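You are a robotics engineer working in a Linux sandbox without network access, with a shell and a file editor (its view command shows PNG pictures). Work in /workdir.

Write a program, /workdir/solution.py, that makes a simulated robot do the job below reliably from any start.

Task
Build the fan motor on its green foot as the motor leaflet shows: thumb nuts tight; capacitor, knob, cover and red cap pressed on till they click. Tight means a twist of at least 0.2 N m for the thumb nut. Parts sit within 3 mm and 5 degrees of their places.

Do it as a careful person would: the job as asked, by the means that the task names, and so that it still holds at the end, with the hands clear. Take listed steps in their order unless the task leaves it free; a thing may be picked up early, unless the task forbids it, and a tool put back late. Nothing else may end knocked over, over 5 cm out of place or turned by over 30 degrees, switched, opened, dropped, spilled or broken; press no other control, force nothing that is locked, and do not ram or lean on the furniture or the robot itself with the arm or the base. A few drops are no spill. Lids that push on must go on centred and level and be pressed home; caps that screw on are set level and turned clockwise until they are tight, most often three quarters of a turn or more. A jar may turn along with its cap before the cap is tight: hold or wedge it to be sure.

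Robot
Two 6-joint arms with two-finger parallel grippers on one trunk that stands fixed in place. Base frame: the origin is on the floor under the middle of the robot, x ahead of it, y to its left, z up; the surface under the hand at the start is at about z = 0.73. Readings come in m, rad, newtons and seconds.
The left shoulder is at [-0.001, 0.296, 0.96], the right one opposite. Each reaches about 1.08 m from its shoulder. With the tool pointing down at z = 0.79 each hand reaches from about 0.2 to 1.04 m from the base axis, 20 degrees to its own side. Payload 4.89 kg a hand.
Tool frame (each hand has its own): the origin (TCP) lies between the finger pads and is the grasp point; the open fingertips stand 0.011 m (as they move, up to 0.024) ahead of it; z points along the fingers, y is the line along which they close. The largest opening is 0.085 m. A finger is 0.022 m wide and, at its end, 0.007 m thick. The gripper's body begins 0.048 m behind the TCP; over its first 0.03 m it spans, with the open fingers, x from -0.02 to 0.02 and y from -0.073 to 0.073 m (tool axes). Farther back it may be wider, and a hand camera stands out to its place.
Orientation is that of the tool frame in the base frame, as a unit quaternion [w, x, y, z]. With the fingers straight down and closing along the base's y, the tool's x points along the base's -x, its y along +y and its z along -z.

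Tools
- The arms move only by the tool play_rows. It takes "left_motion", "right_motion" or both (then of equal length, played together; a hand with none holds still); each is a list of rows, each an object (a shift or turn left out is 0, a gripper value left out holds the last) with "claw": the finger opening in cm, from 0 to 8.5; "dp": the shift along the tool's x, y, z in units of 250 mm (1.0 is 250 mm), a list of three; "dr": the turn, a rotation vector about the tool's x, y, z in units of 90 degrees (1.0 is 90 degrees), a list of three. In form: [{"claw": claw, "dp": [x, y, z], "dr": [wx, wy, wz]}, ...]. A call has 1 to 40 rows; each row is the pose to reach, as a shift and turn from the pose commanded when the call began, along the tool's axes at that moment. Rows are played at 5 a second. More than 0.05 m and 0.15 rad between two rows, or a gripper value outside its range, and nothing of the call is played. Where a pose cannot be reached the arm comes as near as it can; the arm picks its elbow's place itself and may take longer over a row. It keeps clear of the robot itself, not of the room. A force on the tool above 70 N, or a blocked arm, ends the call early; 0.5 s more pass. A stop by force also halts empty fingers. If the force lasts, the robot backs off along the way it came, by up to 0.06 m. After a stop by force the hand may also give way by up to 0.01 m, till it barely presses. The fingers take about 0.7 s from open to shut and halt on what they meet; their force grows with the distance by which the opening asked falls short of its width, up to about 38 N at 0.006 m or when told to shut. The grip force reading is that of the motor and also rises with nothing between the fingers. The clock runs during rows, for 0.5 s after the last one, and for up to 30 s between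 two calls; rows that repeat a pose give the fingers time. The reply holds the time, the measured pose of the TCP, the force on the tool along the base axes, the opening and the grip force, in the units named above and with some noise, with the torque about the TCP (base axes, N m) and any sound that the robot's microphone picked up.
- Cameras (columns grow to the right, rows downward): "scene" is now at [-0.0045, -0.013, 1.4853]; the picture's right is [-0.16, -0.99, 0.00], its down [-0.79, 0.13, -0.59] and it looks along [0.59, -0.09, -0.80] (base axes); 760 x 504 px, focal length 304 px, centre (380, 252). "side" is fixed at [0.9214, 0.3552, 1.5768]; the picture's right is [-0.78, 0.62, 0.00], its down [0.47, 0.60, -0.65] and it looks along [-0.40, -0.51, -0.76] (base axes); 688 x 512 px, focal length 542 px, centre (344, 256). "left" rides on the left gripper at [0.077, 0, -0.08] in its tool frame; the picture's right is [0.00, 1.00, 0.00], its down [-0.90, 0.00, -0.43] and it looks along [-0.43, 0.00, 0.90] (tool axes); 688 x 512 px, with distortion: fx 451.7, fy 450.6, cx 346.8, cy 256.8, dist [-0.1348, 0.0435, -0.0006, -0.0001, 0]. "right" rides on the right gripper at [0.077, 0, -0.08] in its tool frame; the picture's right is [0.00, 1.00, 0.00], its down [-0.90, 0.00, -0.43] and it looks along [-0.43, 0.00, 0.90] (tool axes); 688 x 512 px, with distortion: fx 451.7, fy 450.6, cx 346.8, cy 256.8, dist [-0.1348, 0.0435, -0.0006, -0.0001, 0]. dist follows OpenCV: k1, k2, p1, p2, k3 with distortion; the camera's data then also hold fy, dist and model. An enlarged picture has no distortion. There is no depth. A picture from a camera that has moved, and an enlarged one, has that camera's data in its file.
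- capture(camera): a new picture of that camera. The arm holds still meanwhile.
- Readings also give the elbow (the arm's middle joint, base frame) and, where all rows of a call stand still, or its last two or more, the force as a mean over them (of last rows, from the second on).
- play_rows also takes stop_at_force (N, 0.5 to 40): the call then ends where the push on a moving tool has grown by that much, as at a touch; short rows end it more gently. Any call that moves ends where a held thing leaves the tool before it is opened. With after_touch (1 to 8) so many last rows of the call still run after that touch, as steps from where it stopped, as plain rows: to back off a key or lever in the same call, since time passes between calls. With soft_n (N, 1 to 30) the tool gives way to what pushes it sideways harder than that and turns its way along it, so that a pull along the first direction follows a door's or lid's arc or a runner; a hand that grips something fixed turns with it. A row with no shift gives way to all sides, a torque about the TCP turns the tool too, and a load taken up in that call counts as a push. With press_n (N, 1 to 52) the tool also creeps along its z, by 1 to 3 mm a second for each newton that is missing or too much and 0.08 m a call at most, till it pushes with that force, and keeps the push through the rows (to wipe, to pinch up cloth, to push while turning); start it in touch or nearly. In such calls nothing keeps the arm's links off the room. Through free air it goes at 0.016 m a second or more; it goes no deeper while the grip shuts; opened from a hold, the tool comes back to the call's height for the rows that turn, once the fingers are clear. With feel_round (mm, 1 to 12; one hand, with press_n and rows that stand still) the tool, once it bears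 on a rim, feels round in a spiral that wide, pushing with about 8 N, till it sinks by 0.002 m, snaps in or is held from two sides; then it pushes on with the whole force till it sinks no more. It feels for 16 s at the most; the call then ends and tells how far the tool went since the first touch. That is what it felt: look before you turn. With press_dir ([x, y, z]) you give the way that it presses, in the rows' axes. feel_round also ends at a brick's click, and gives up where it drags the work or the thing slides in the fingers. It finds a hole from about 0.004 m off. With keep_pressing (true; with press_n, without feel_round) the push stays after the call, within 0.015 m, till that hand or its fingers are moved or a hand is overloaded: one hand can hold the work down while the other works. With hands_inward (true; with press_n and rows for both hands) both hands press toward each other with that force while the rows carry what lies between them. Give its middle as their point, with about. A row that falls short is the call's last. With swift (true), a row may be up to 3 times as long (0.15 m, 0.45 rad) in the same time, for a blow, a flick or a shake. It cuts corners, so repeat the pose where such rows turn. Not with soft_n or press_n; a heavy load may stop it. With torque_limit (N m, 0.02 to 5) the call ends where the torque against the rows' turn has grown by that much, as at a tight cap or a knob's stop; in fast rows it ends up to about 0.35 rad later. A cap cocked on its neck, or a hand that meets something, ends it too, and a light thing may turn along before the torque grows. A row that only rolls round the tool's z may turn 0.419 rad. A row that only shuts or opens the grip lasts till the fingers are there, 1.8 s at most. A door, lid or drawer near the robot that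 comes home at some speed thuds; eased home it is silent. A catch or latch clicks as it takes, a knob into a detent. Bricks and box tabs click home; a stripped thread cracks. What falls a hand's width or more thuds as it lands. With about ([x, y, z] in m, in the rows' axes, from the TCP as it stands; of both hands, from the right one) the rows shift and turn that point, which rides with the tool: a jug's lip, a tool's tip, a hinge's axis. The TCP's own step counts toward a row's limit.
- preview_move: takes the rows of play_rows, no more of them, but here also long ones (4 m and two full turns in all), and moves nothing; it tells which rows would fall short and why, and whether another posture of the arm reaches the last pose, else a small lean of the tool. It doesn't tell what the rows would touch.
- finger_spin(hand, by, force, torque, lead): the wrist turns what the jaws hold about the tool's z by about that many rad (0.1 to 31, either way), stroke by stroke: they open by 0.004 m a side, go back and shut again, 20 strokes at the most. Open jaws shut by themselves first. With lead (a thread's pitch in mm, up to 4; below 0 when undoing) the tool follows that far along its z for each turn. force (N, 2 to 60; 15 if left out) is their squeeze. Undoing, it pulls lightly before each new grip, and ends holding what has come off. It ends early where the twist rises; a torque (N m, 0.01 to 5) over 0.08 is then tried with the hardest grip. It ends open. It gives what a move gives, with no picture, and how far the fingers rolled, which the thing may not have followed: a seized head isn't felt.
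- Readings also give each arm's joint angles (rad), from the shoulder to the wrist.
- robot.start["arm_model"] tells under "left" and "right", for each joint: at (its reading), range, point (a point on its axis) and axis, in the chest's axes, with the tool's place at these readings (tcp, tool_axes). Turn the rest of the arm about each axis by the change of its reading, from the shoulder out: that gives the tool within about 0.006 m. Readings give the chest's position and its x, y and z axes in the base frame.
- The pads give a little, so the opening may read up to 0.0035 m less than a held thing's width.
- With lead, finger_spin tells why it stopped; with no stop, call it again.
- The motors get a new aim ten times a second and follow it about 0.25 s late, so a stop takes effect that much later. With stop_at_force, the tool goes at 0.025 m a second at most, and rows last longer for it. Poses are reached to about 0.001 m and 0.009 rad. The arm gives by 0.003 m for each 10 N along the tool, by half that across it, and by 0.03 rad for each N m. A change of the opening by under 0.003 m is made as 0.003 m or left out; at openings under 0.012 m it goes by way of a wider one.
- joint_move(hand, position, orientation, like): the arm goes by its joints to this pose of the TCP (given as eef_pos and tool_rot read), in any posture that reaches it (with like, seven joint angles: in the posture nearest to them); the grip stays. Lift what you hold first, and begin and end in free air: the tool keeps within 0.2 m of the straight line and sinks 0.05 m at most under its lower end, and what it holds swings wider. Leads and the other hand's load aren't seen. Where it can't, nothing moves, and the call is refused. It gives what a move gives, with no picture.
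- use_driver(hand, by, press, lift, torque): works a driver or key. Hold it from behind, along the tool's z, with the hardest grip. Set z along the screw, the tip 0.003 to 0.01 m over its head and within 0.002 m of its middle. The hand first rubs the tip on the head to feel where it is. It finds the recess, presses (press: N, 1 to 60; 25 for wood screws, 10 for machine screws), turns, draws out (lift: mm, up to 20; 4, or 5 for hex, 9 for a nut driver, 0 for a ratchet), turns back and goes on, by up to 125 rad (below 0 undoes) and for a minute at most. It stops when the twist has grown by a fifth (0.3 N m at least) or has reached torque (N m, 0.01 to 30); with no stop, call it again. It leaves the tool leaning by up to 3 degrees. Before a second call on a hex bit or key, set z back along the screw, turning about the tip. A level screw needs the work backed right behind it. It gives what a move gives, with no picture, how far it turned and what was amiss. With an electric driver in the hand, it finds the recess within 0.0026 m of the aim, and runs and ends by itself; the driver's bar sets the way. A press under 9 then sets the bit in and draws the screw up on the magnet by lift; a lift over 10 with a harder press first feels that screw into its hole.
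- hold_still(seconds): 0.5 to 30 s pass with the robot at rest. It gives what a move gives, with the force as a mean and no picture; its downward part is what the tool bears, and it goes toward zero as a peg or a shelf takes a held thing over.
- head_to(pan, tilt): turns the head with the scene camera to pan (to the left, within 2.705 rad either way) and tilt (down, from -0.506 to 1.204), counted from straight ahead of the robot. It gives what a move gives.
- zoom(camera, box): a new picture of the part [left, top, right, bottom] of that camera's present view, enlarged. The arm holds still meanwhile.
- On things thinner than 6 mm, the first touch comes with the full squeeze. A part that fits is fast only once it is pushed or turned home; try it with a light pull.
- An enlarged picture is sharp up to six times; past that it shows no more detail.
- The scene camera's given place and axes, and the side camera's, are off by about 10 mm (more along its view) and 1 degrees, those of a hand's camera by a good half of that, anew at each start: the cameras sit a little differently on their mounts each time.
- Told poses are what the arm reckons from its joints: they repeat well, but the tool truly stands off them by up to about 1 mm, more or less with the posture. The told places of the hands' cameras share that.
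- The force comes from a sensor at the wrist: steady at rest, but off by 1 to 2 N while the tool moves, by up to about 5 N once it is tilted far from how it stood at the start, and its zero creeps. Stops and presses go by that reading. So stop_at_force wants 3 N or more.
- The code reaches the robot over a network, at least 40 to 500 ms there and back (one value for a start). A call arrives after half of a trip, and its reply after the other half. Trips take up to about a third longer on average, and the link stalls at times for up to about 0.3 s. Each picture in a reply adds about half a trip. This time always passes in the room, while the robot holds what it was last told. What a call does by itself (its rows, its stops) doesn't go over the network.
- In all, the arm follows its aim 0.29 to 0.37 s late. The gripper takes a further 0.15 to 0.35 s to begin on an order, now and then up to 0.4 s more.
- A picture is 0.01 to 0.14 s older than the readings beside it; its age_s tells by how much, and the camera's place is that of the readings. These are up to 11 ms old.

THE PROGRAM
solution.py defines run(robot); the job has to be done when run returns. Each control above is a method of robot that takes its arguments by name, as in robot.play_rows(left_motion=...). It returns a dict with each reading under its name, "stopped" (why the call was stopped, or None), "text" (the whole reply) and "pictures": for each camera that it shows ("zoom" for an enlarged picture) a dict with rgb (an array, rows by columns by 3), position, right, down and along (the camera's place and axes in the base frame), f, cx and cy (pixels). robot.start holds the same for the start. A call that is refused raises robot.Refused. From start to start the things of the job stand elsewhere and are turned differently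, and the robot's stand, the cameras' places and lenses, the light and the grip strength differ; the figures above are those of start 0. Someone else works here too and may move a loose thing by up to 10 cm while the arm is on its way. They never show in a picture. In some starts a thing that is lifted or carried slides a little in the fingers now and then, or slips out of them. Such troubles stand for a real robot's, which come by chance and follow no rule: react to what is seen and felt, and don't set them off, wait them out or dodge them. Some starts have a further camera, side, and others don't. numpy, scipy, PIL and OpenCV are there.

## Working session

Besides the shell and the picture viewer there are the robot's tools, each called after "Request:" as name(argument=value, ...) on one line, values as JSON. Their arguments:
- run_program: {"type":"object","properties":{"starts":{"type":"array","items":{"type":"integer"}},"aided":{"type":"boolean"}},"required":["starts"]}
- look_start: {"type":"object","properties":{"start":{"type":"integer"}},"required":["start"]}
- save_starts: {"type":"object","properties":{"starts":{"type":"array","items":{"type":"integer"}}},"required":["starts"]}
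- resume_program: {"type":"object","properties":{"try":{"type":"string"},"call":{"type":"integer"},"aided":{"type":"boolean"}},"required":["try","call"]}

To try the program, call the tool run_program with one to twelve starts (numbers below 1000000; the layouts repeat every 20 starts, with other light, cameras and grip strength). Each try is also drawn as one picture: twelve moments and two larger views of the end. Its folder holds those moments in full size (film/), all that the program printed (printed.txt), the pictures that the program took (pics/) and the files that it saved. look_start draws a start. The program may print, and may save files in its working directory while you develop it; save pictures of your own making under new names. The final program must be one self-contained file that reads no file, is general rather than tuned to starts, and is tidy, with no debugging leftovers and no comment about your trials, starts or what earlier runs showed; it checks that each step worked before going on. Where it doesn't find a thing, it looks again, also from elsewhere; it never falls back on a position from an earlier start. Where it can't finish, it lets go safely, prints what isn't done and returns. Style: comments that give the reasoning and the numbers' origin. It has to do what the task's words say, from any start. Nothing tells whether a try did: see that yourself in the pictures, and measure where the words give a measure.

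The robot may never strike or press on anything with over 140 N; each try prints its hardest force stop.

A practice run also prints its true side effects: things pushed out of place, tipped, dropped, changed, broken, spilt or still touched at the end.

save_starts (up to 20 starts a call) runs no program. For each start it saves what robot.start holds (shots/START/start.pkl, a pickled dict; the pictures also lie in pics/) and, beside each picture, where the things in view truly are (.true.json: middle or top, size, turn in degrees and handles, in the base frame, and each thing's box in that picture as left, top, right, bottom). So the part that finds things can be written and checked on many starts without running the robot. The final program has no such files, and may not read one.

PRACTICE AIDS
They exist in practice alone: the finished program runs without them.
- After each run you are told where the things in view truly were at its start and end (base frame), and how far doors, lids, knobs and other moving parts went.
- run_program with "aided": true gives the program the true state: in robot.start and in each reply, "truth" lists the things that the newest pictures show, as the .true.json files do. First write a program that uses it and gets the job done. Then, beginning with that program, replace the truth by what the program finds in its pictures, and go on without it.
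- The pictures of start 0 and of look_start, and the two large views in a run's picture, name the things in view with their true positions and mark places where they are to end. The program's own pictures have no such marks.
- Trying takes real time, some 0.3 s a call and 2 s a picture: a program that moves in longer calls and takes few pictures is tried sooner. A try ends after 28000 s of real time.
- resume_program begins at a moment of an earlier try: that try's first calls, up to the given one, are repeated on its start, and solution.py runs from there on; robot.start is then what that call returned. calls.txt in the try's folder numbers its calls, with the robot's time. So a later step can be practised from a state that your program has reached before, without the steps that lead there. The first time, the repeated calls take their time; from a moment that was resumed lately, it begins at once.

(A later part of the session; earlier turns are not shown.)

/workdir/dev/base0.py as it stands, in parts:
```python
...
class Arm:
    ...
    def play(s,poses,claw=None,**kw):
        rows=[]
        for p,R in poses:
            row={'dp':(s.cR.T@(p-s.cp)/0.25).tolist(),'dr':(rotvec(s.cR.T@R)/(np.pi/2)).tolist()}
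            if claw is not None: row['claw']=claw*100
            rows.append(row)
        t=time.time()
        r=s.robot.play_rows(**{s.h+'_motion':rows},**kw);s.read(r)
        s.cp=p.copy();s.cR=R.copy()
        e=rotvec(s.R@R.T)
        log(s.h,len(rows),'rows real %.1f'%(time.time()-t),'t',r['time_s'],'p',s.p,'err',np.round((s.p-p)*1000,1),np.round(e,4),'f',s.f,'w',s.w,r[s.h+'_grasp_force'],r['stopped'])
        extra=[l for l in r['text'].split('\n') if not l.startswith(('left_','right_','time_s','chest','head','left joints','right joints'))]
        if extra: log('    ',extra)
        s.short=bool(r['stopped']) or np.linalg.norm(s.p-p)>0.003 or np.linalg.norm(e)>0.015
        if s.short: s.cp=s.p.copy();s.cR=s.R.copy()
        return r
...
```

```bash
cd /workdir; d=$(ls -d runs/* | tail -1); grep -B1 "^    " $d/log.txt | head -8| cut -c1-400; sed -n '/small moves/,$p' $d/log.txt | cut -c1-260 | sed 's/rows real//'; cp $d/data.pkl dev/geo0.pkl; python3 - <<'E'
import pickle,numpy as np,cv2
D=pickle.load(open('dev/geo0.pkl','rb'))
for k,v in D.items():
    ims=[cv2.resize(p['rgb'],(688,512)) for p in v[:4]]
    while len(ims)<4: ims.append(ims[0]*0)
    cv2.imwrite('pics/g_%s.png'%k.replace(' ','_'),np.vstack([np.hstack(ims[:2]),np.hstack(ims[2:])])[...,::-1])
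E
```

```text
right 7 rows real 0.9 t 228.7 p [ 0.2879 -0.2468  0.8729] err [ 3.1 -0.8  0.7] [0.002  0.021  0.0003] f [0.5 0.5 0.7] w 0.0852 0.1 None
     ["right hand out of reach, approached as far as the arm can: row 6 (row 6: the arm would meet the robot's body; short by 0.003 m and 0.017 rad)"]
--
right 7 rows real 1.0 t 257.1 p [ 0.3318 -0.3863  0.872 ] err [14.3  0.   1.8] [-0.0026  0.1017  0.0037] f [1.4 1.  0.3] w 0.0852 0.1 None
     ["right hand out of reach, approached as far as the arm can: row 6 (row 6: the arm would meet the robot's body; short by 0.015 m and 0.105 rad)"]
--
right 16 rows real 2.2 t 315.4 p [ 0.5606 -0.2606  0.7638] err [ 0.6 -0.6  8.8] [ 0.     0.    -0.002] f [0.6 0.1 0.8] w 0.0 27.7 stopped in row 14 (right hand): the force on the tool changed by as much as was asked; the commanded pose now lies on the row's line, as far along as the tool got
     ["stopped in row 14 (right hand): the force on the tool changed by as much as was asked; the commanded pose now lies on the row's line, as far along as the tool got"]
small moves
right 18  2.1 t 296.9 p [ 0.5605 -0.2605  0.8501] err [ 0.5 -0.5  0.1] [ 0.     0.    -0.002] f [ 0.4 -0.6  0.6] w 0.0 30.8 None
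right 2  0.8 t 298.2 p [ 0.5605 -0.2605  0.8501] err [ 0.2 -0.8  0.1] [ 0.     0.    -0.002] f [ 0.6 -0.7  0.8] w 0.0 30.1 None
right 2  0.6 t 299.4 p [ 0.5616 -0.2608  0.8502] err [ 1.  -1.4  0.2] [ 0.     0.    -0.002] f [ 0.2 -0.5  0.9] w 0.0 30.5 None
right 2  0.6 t 300.7 p [ 0.5616 -0.26    0.8501] err [ 0.7 -0.9  0.1] [ 0.     0.    -0.002] f [ 0.  -0.5  0.5] w 0.0 30.6 None
right 2  0.8 t 301.9 p [ 0.5617 -0.26    0.8502] err [ 1.1 -0.6  0.2] [ 0.     0.    -0.002] f [ 0.1 -0.4  0.6] w 0.0 31.1 None
right 2  0.6 t 303.1 p [ 0.5614 -0.2611  0.8503] err [ 1.1 -1.4  0.3] [ 0.     0.    -0.002] f [ 0.2 -0.3  0.6] w 0.0 30.2 None
right 2  0.6 t 304.4 p [ 0.5615 -0.2599  0.8503] err [ 0.2 -1.2  0.3] [ 0.     0.    -0.002] f [ 0.6 -0.2  0.6] w 0.0 31.2 None
right 2  0.6 t 305.6 p [ 0.5616 -0.2608  0.8503] err [ 1.3 -1.1  0.3] [ 0.     0.    -0.002] f [ 0.7 -0.4  0.5] w 0.0 30.5 None
right 2  0.6 t 306.8 p [ 0.5616 -0.2608  0.8503] err [ 1.3 -1.1  0.3] [-0.003 -0.003 -0.002] f [ 0.5 -0.3  0.7] w 0.0 30.5 None
right 2  0.6 t 308.0 p [ 0.5613 -0.2607  0.8501] err [ 1.  -1.   0.1] [ 0.004  0.002 -0.002] f [0.1 0.2 0.9] w 0.0 29.9 None
right 2  0.5 t 309.2 p [ 0.5613 -0.2606  0.8502] err [ 1.  -0.9  0.2] [-0.003 -0.003 -0.002] f [0.3 0.  1.2] w 0.0 31.2 None
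right 2  0.5 t 310.4 p [ 0.5613 -0.2606  0.8502] err [ 1.  -0.9  0.2] [ 0.     0.    -0.002] f [0.2 0.1 1.2] w 0.0 30.7 None
touch
right 3  0.8 t 311.9 p [ 0.5607 -0.2605  0.7847] err [ 0.7 -0.5 -0.3] [ 0.     0.002 -0.002] f [0.1 0.1 1. ] w 0.0 30.1 None
right 16  2.2 t 315.4 p [ 0.5606 -0.2606  0.7638] err [ 0.6 -0.6  8.8] [ 0.     0.    -0.002] f [0.6 0.1 0.8] w 0.0 27.7 stopped in row 14 (right hand): the force on the tool changed by as much as was asked; the commanded pose now lies on the row's li
     ["stopped in row 14 (right hand): the force on the tool changed by as much as was asked; the commanded pose now lies on the row's line, as far along as the tool got"]
right 3  1.8 t 316.8 p [ 0.5607 -0.2606  0.7638] err [0.1 0.  0. ] [0. 0. 0.] f [0.4 0.  0.8] w 0.0 30.7 None
right 3  1.1 t 318.2 p [ 0.5607 -0.2606  0.7691] err [0.1 0.  0.3] [0. 0. 0.] f [ 0.7 -0.4  0.6] w 0.0 30.6 None
right 20  2.0 t 321.2 p [ 0.5605 -0.2606  0.764 ] err [ 0.5 -0.6  9. ] [0. 0. 0.] f [ 0.8 -0.2  0.7] w 0.0 27.9 stopped in row 11 (right hand): the force on the tool changed by as much as was asked; the commanded pose now lies on the row's line, as fa
     ["stopped in row 11 (right hand): the force on the tool changed by as much as was asked; the commanded pose now lies on the row's line, as far along as the tool got"]
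right 3  1.6 t 322.6 p [ 0.5605 -0.2606  0.764 ] err [0. 0. 0.] [ 0.  0. -0.] f [ 0.8 -0.3  0.4] w 0.0 31.2 None
right 5  1.2 t 324.4 p [ 0.5599 -0.2601  0.7721] err [-0.1 -0.1  0.1] [ 0.  0. -0.] f [0.4 0.3 0.7] w 0.0848 0.0 None
right 28  3.2 t 330.4 p [ 0.5598 -0.2603  0.7509] err [-0.2 -0.3  5.9] [-0.008 -0.002 -0.   ] f [0.4 0.2 1.2] w 0.0848 0.1 stopped in row 26 (right hand): the force on the tool changed by as much as was asked; the commanded pose now lies on the row's 
     ["stopped in row 26 (right hand): the force on the tool changed by as much as was asked; the commanded pose now lies on the row's line, as far along as the tool got"]
right 1  0.9 t 331.4 p [ 0.5597 -0.2606  0.7654] err [-0.1 -0.3 -0.5] [ 0.002 -0.     0.   ] f [ 0.1  0.3 -0.3] w 0.0848 0.1 None
right 5  0.8 t 333.2 p [ 0.5599 -0.2597  0.7716] err [-0.1  0.3 -0.4] [ 0.012 -0.     0.   ] f [-0.8  0.1  0.5] w 0.06 0.0 None
right 28  2.6 t 337.3 p [ 0.56   -0.2598  0.7592] err [ 0.   0.2 14.2] [ 0.01 -0.    0.  ] f [ 1.  -0.2  1.4] w 0.06 0.0 stopped in row 17 (right hand): the force on the tool changed by as much as was asked; the commanded pose now lies on the row's li
     ["stopped in row 17 (right hand): the force on the tool changed by as much as was asked; the commanded pose now lies on the row's line, as far along as the tool got"]
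right 1  0.9 t 338.3 p [ 0.5601 -0.26    0.774 ] err [ 0.1 -0.2 -0.2] [ 0.002 -0.002  0.   ] f [0.7 0.2 0.2] w 0.06 0.1 None
right 5  0.7 t 340.1 p [ 0.5599 -0.2599  0.7719] err [-0.1  0.1 -0.1] [ 0.002 -0.002  0.   ] f [0.5 0.  0.5] w 0.0449 0.0 None
right 28  1.6 t 343.4 p [ 0.5599 -0.2598  0.7621] err [-0.1  0.2 17.1] [ 0.002 -0.     0.   ] f [ 0.7 -0.5  1.1] w 0.0449 0.0 stopped in row 13 (right hand): the force on the tool changed by as much as was asked; the commanded pose now lies on the row
     ["stopped in row 13 (right hand): the force on the tool changed by as much as was asked; the commanded pose now lies on the row's line, as far along as the tool got"]
right 1  0.8 t 344.4 p [ 0.5597 -0.2598  0.7768] err [-0.2  0.  -0.3] [-0.    -0.002 -0.   ] f [0.3 0.3 0.5] w 0.0449 0.0 None
right 5  0.7 t 346.2 p [ 0.56   -0.2598  0.7717] err [ 0.   0.2 -0.3] [-0.    -0.002 -0.   ] f [ 0.8 -0.5  1.3] w 0.03 0.0 None
right 28  1.5 t 349.0 p [ 0.5602 -0.26    0.764 ] err [ 0.2  0.  19. ] [-0. -0.  0.] f [-0.2 -0.5  1.6] w 0.03 0.1 stopped in row 11 (right hand): the force on the tool changed by as much as was asked; the commanded pose now lies on the row's line, as
     ["stopped in row 11 (right hand): the force on the tool changed by as much as was asked; the commanded pose now lies on the row's line, as far along as the tool got"]
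right 1  0.8 t 350.1 p [ 0.5604 -0.26    0.7787] err [ 0.2  0.  -0.3] [-0.    -0.002 -0.   ] f [0.8 0.1 0.7] w 0.03 0.0 None
right 5  0.7 t 351.9 p [ 0.5603 -0.26    0.7715] err [ 0.3  0.  -0.5] [-0.01  0.   -0.  ] f [0.1 0.3 1.1] w 0.0199 0.0 None
right 28  2.0 t 354.9 p [ 0.5603 -0.26    0.7644] err [ 0.3  0.  19.4] [-0.01  0.   -0.  ] f [1.  0.1 1. ] w 0.0199 0.0 stopped in row 12 (right hand): the force on the tool changed by as much as was asked; the commanded pose now lies on the row's lin
     ["stopped in row 12 (right hand): the force on the tool changed by as much as was asked; the commanded pose now lies on the row's line, as far along as the tool got"]
right 1  0.8 t 355.9 p [ 0.56   -0.26    0.7789] err [-0.3  0.  -0.5] [0. 0. 0.] f [0.4 0.1 0.2] w 0.0199 0.1 None
right 5  0.7 t 357.8 p [ 0.56   -0.2601  0.7721] err [ 0.  -0.1  0.1] [0. 0. 0.] f [-0.2 -0.3  1. ] w 0.012 0.1 None
right 28  1.8 t 360.8 p [ 0.56   -0.2601  0.7648] err [ 0.  -0.1 19.8] [0. 0. 0.] f [0.4 0.3 1. ] w 0.012 0.2 stopped in row 12 (right hand): the force on the tool changed by as much as was asked; the commanded pose now lies on the row's line, as far 
     ["stopped in row 12 (right hand): the force on the tool changed by as much as was asked; the commanded pose now lies on the row's line, as far along as the tool got"]
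right 1  0.8 t 361.8 p [ 0.5599 -0.26    0.779 ] err [-0.1  0.1 -0.8] [0. 0. 0.] f [0.3 0.1 0.7] w 0.012 0.0 None
```

View /workdir/pics/g_black_end_shield.png

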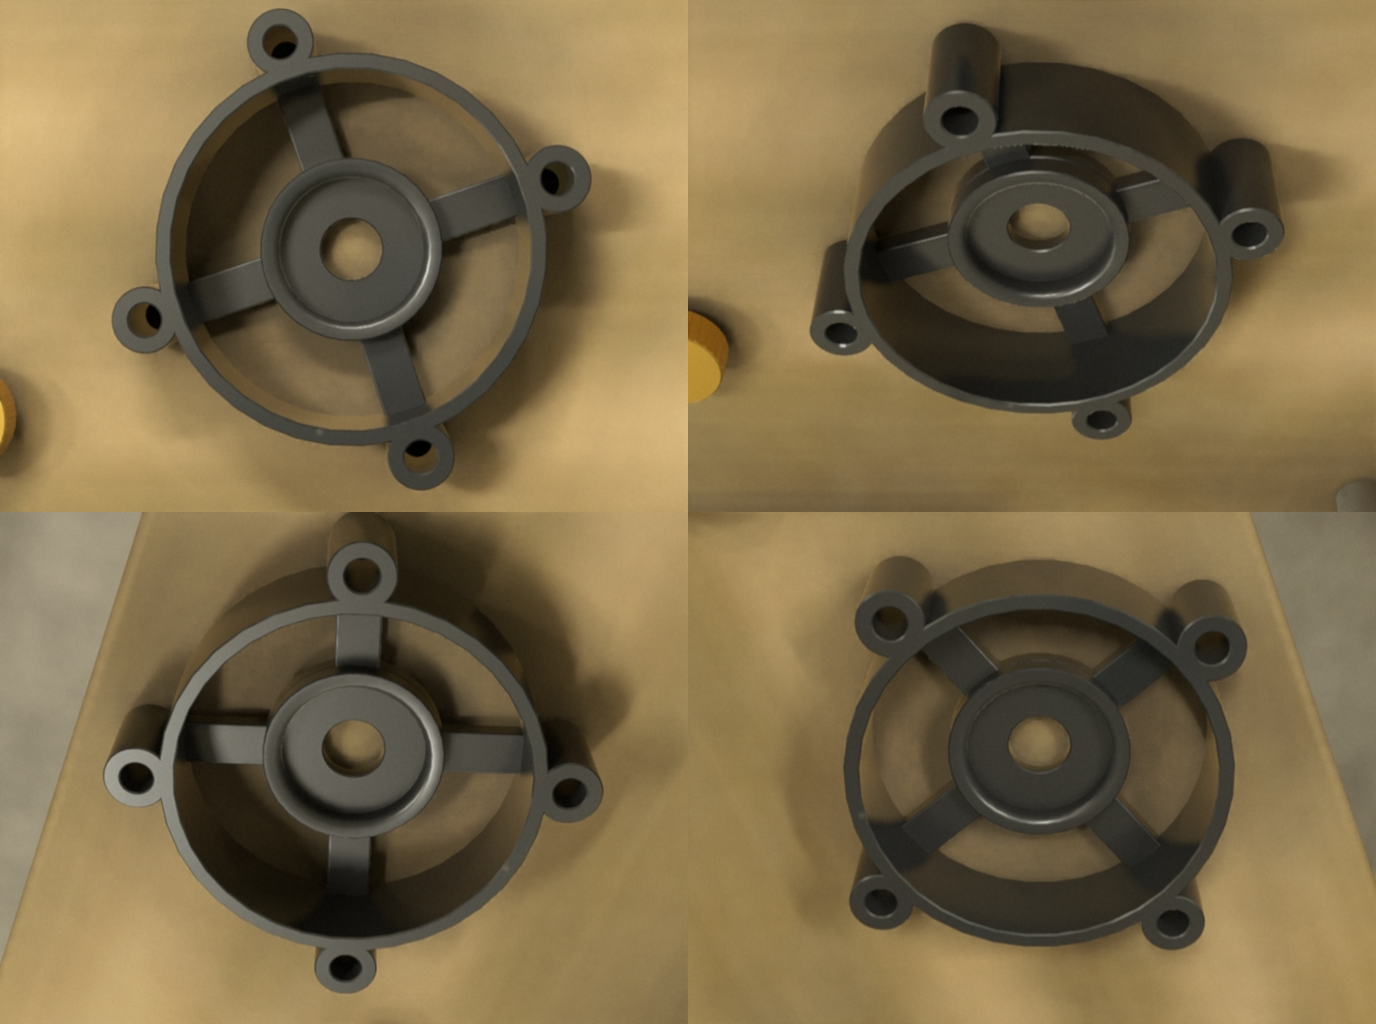

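View /workdir/pics/g_wound_stator.png

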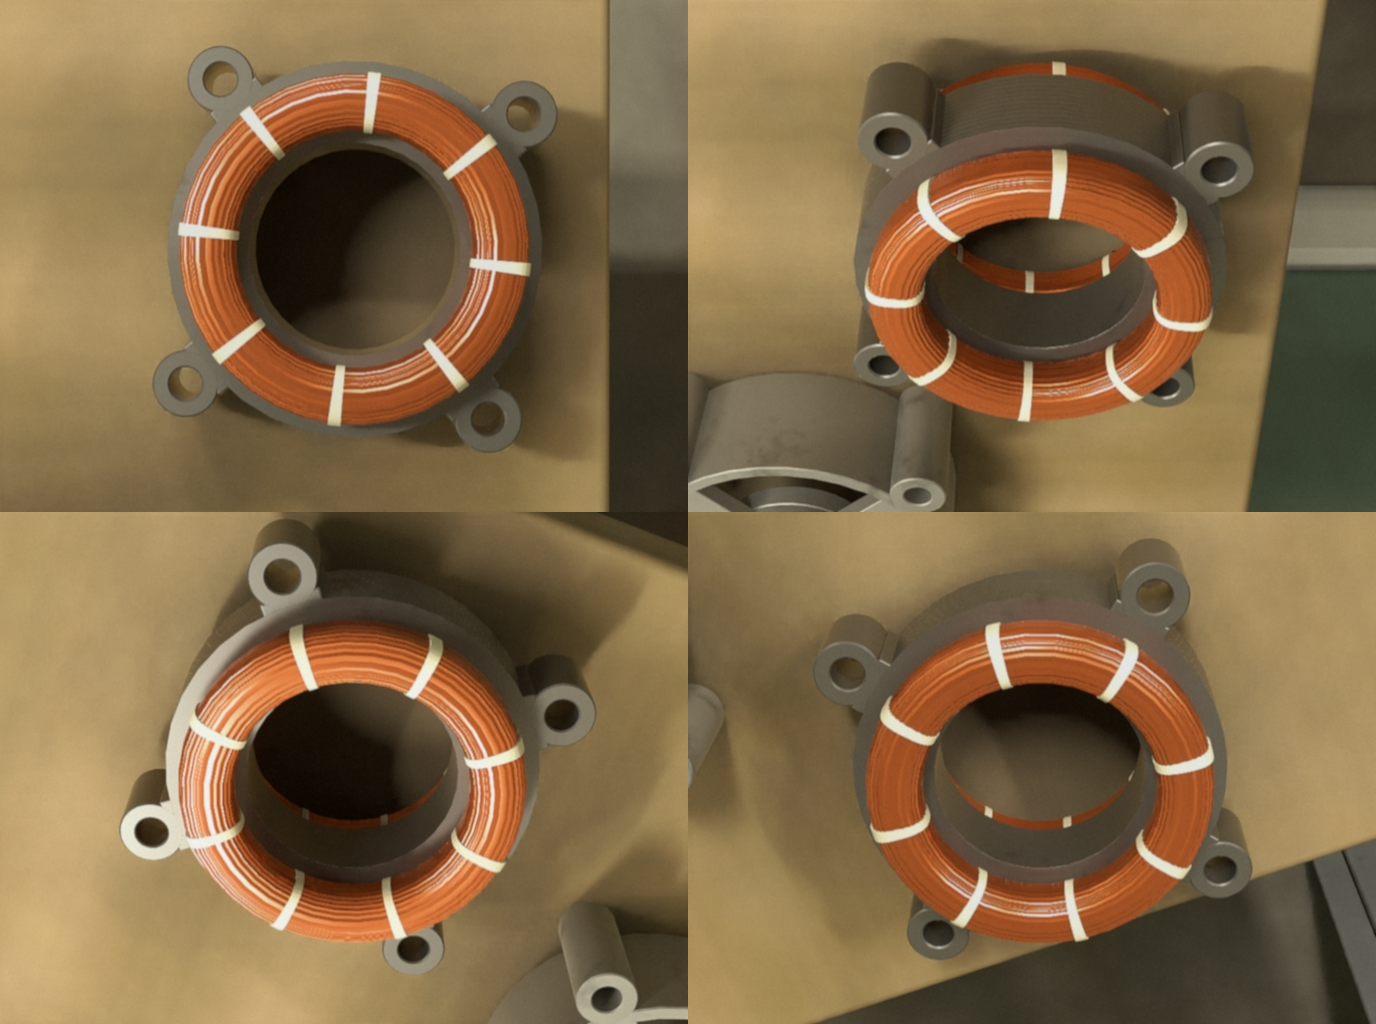

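View /workdir/pics/g_silver_end_shield.png

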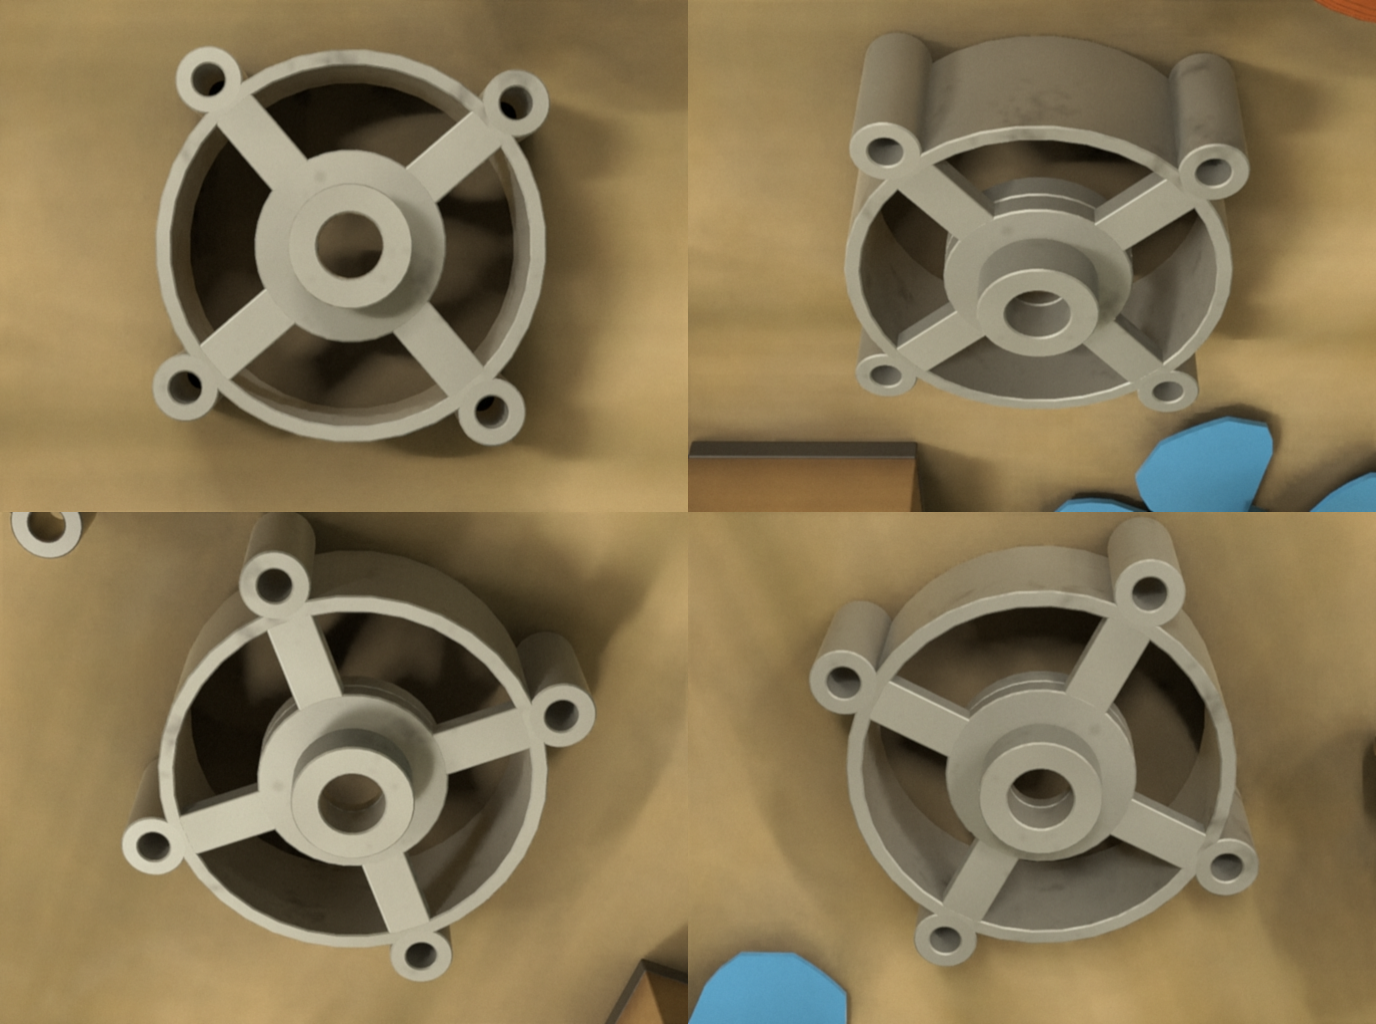

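View /workdir/pics/g_fan_wheel.png

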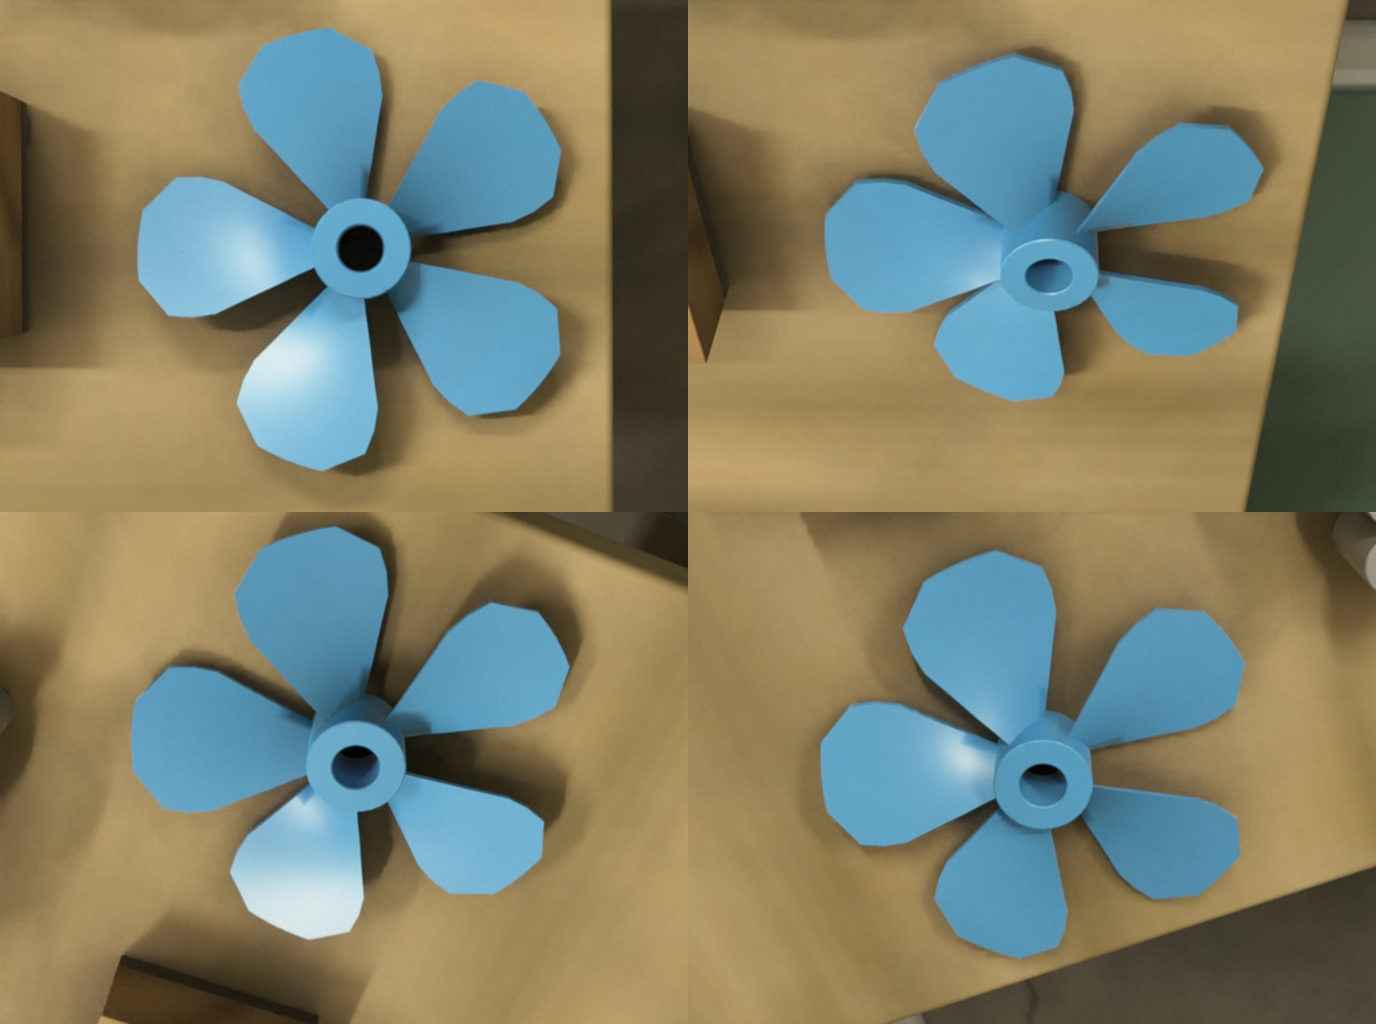

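View /workdir/pics/g_rotor.png

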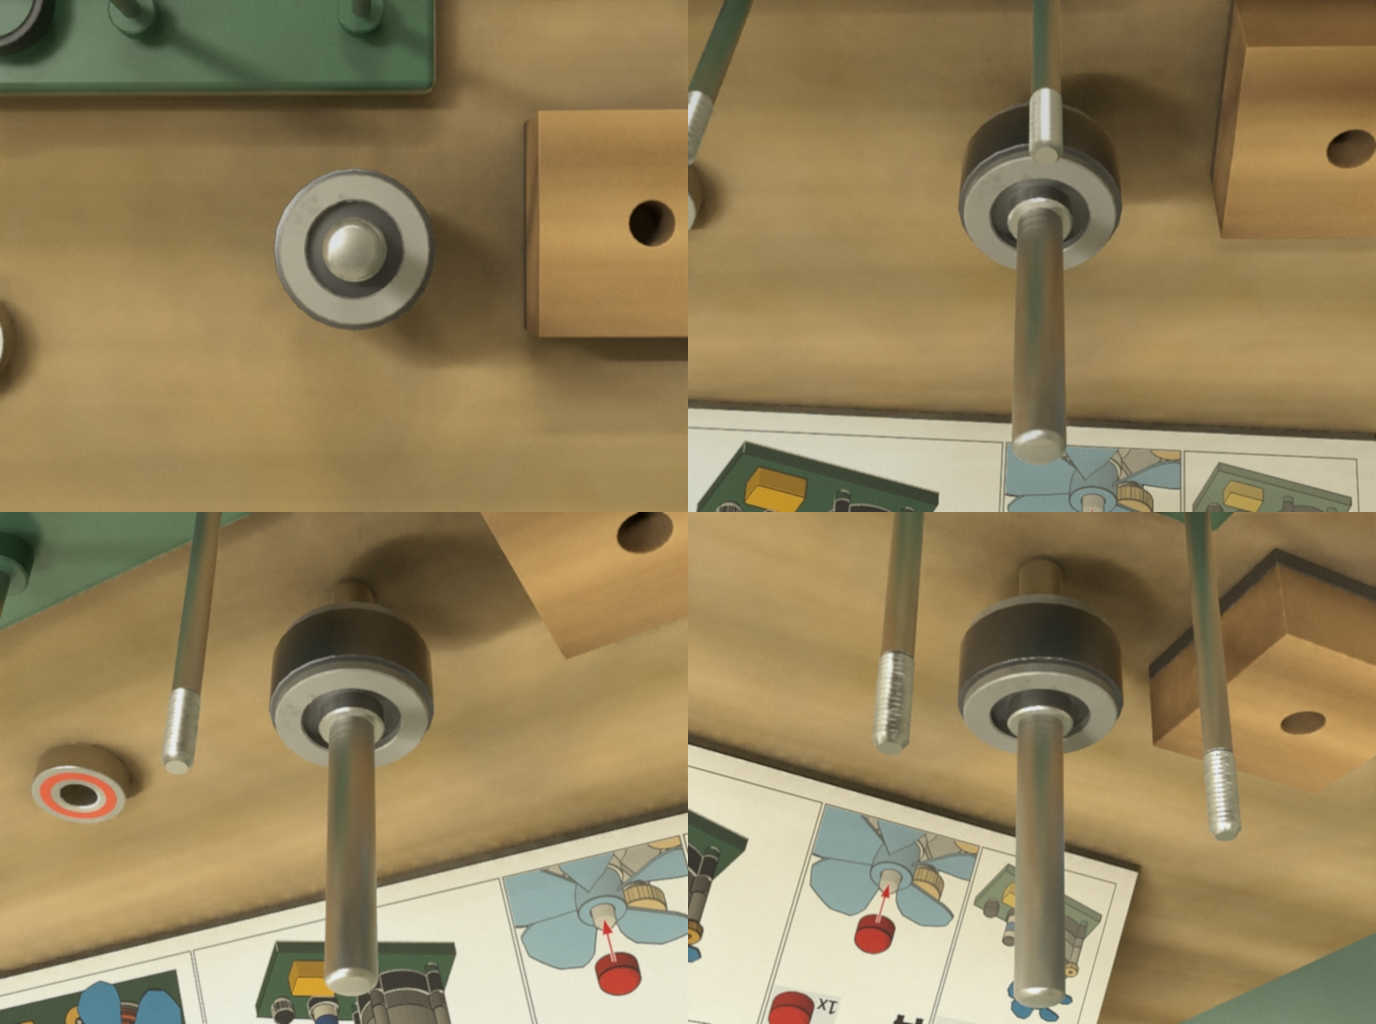

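```bash
cd /workdir; python3 - <<'E'
import pickle,numpy as np,cv2
D=pickle.load(open('dev/geo0.pkl','rb'))
rows=[]
for k in ['bearing','nut','shaft sleeve','dust collar','terminal block','shaft cap','capacitor','knob','cover']:
    rows.append(np.hstack([cv2.resize(p['rgb'],(688,512))[46:466,114:574] for p in D[k][:3]]))
for i in range(3): cv2.imwrite(f'pics/g_small{i}.png',np.vstack(rows[3*i:3*i+3])[...,::-1])
E
```

```text
(no output)
```

View /workdir/pics/g_small0.png

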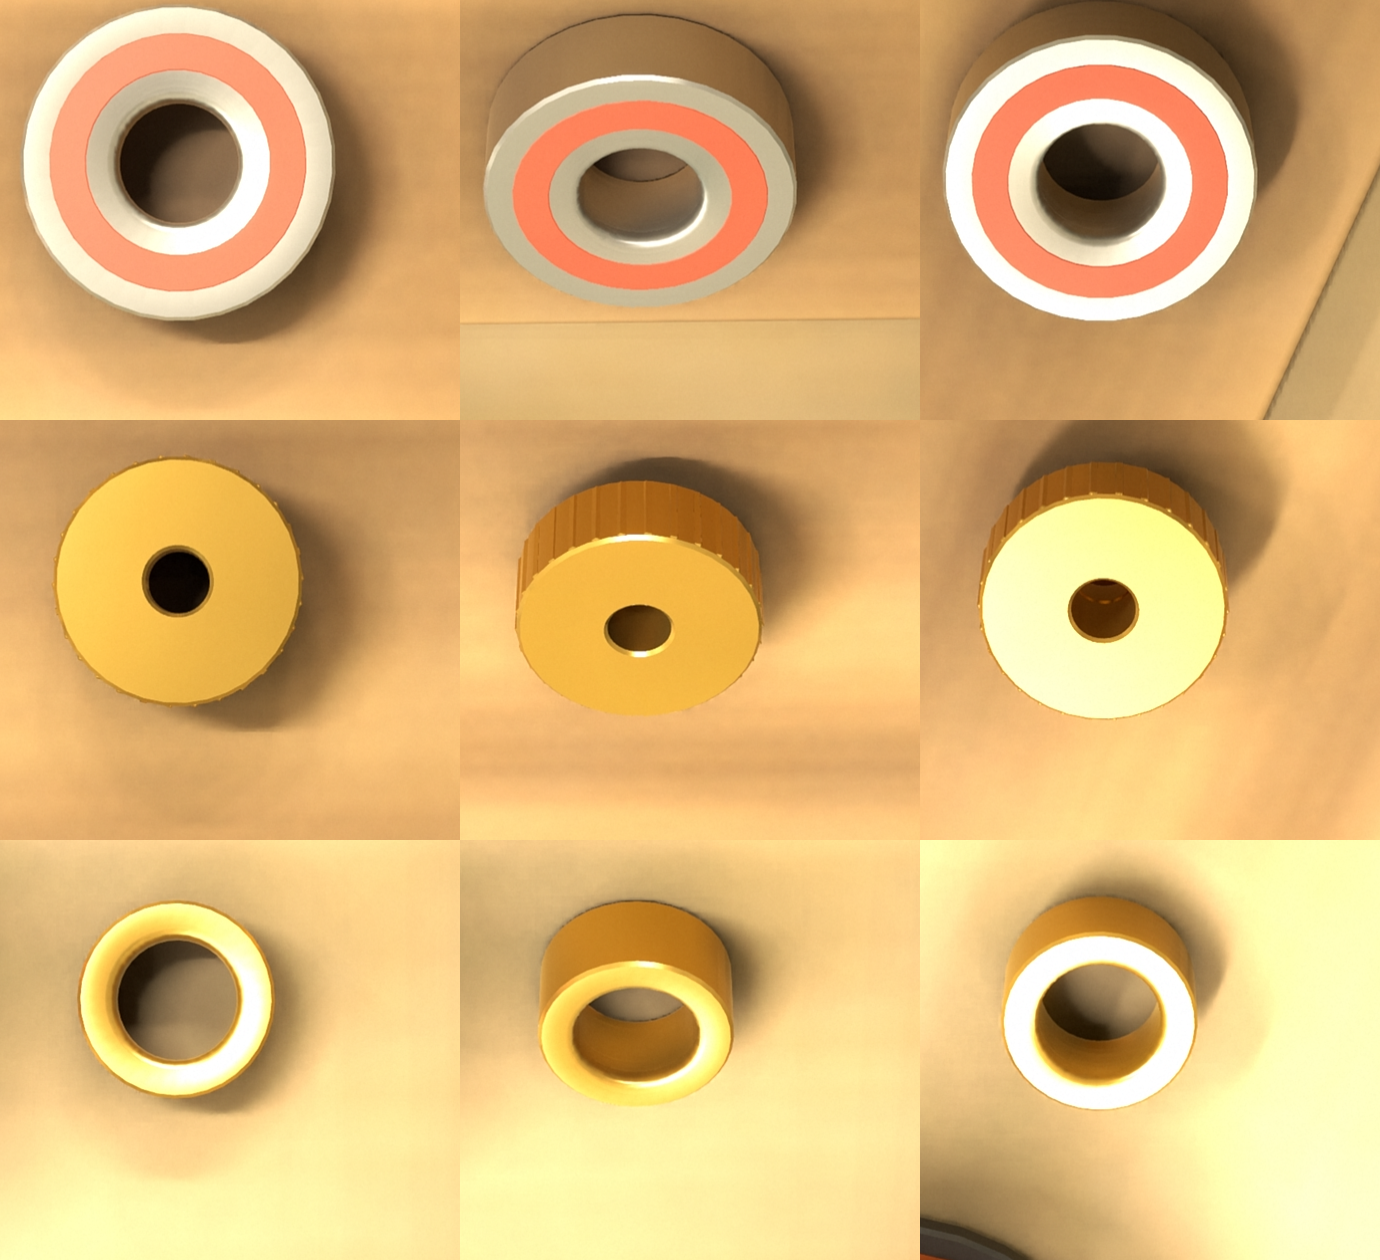

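View /workdir/pics/g_small1.png

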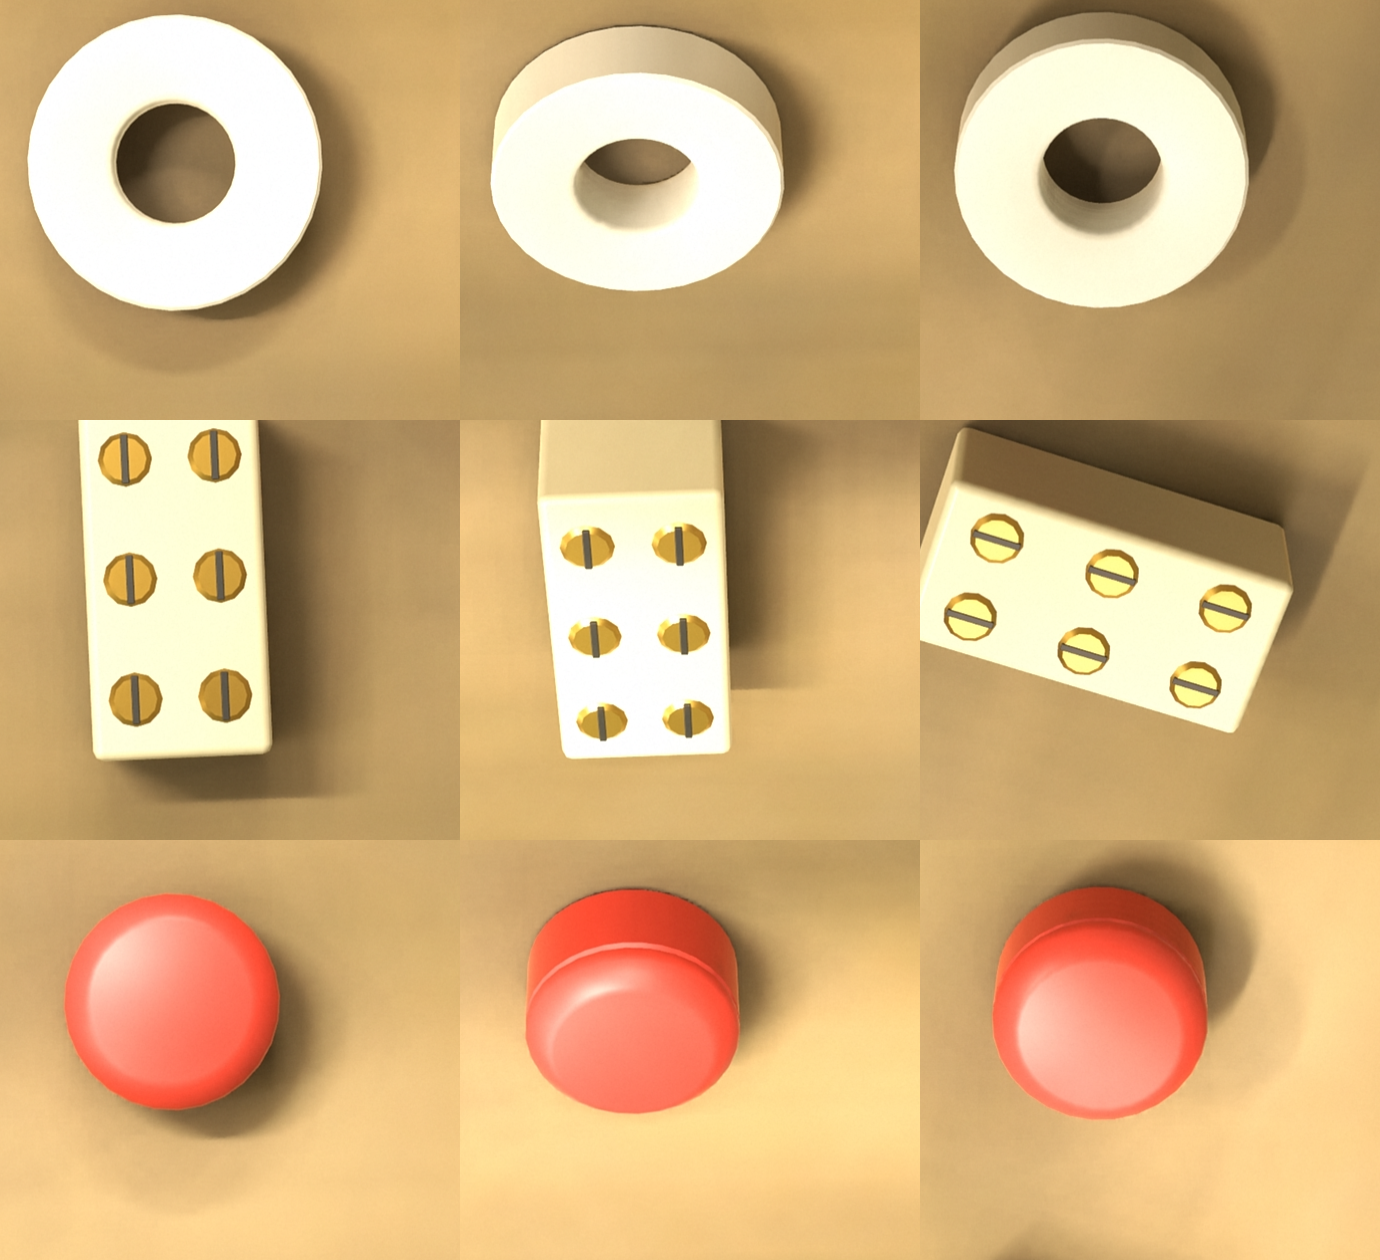

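View /workdir/pics/g_small2.png

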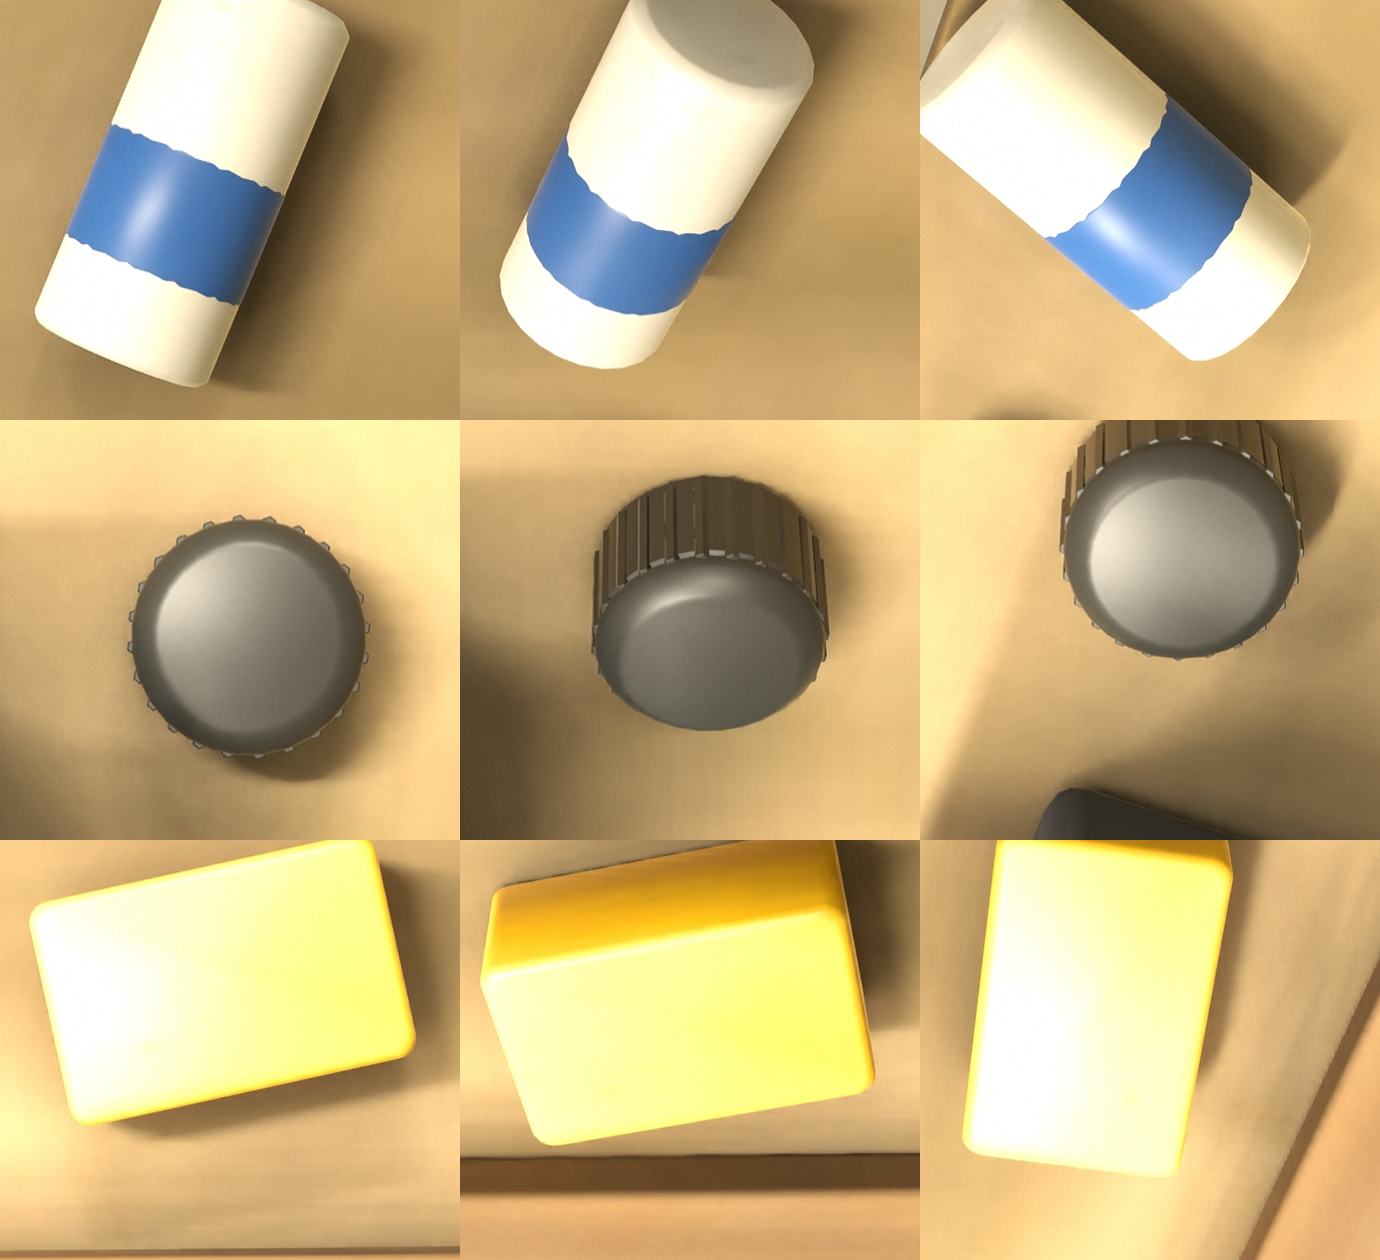

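```bash
cd /workdir
python3 - <<'E'
import json,numpy as np
def cam(f):
    p=json.load(open(f));return {k:(np.array(v) if isinstance(v,list) else v) for k,v in p.items()}
def ray(p,u,v): 
    d=p['along']+p['right']*(u-p['cx'])/p['f']+p['down']*(v-p['cy'])/p['f'];return d/np.linalg.norm(d)
A=cam('runs/004_start1/pics/006_zoom.json');B=cam('runs/004_start1/pics/016_zoom.json')
def tri(a,b):
    M=0;y=0
    for p,uv in((A,a),(B,b)):
        d=ray(p,*uv);P=np.eye(3)-np.outer(d,d);M=M+P;y=y+P@p['position']
    return np.linalg.solve(M,y)*1000
for n,a,b in(('corner near right',(133,141),(126,144)),('corner far right',(133,440),(178,328)),('stud tip nr',(492,166),(464,427)),('stud boss nr',(446,197),(440,199)),('boss nl',(634,197),(622,199)),('boss fr',(445,388),(426,312)),('boss fl',(634,389),(579,312)),('ring top',(325,373),(330,313)),('pot disc',(189,371),(217,303)),('pot tip',(181,377),(214,324)),('frame nr',(197,182),(201,191)),('frame fl',(320,252),(321,237))):
    print(n,tri(a,b).round(1))
def back(p,u,v,z):
    d=ray(p,u,v);return (p['position']+d*(z-p['position'][2])/d[2])*1000
print(back(A,686,141,.742),back(A,133,141,.742),back(A,133,440,.742))
print(A['f'],A['position'])
E
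```

```text
corner near right [357.5 -48.7 743.7]
corner far right [465.1 -48.5 745.3]
stud tip nr [378.2  61.9 843. ]
stud boss nr [378.   63.3 750.5]
boss nl [377.9 129.8 750.6]
boss fr [445.1  63.2 751.5]
boss fl [445.3 129.7 751.4]
ring top [439.1  21.5 756.5]
pot disc [439.4 -26.8 750.8]
pot tip [439.7 -27.  761.8]
frame nr [373.  -23.8 751.4]
frame fl [397.4  19.1 751.3]
[356.85163266 151.92691299 742.        ] [357.21024723 -49.02314058 742.        ] [465.92697891 -48.89774861 742.        ]
734.5 [0.3982 0.0295 1.009 ]
```

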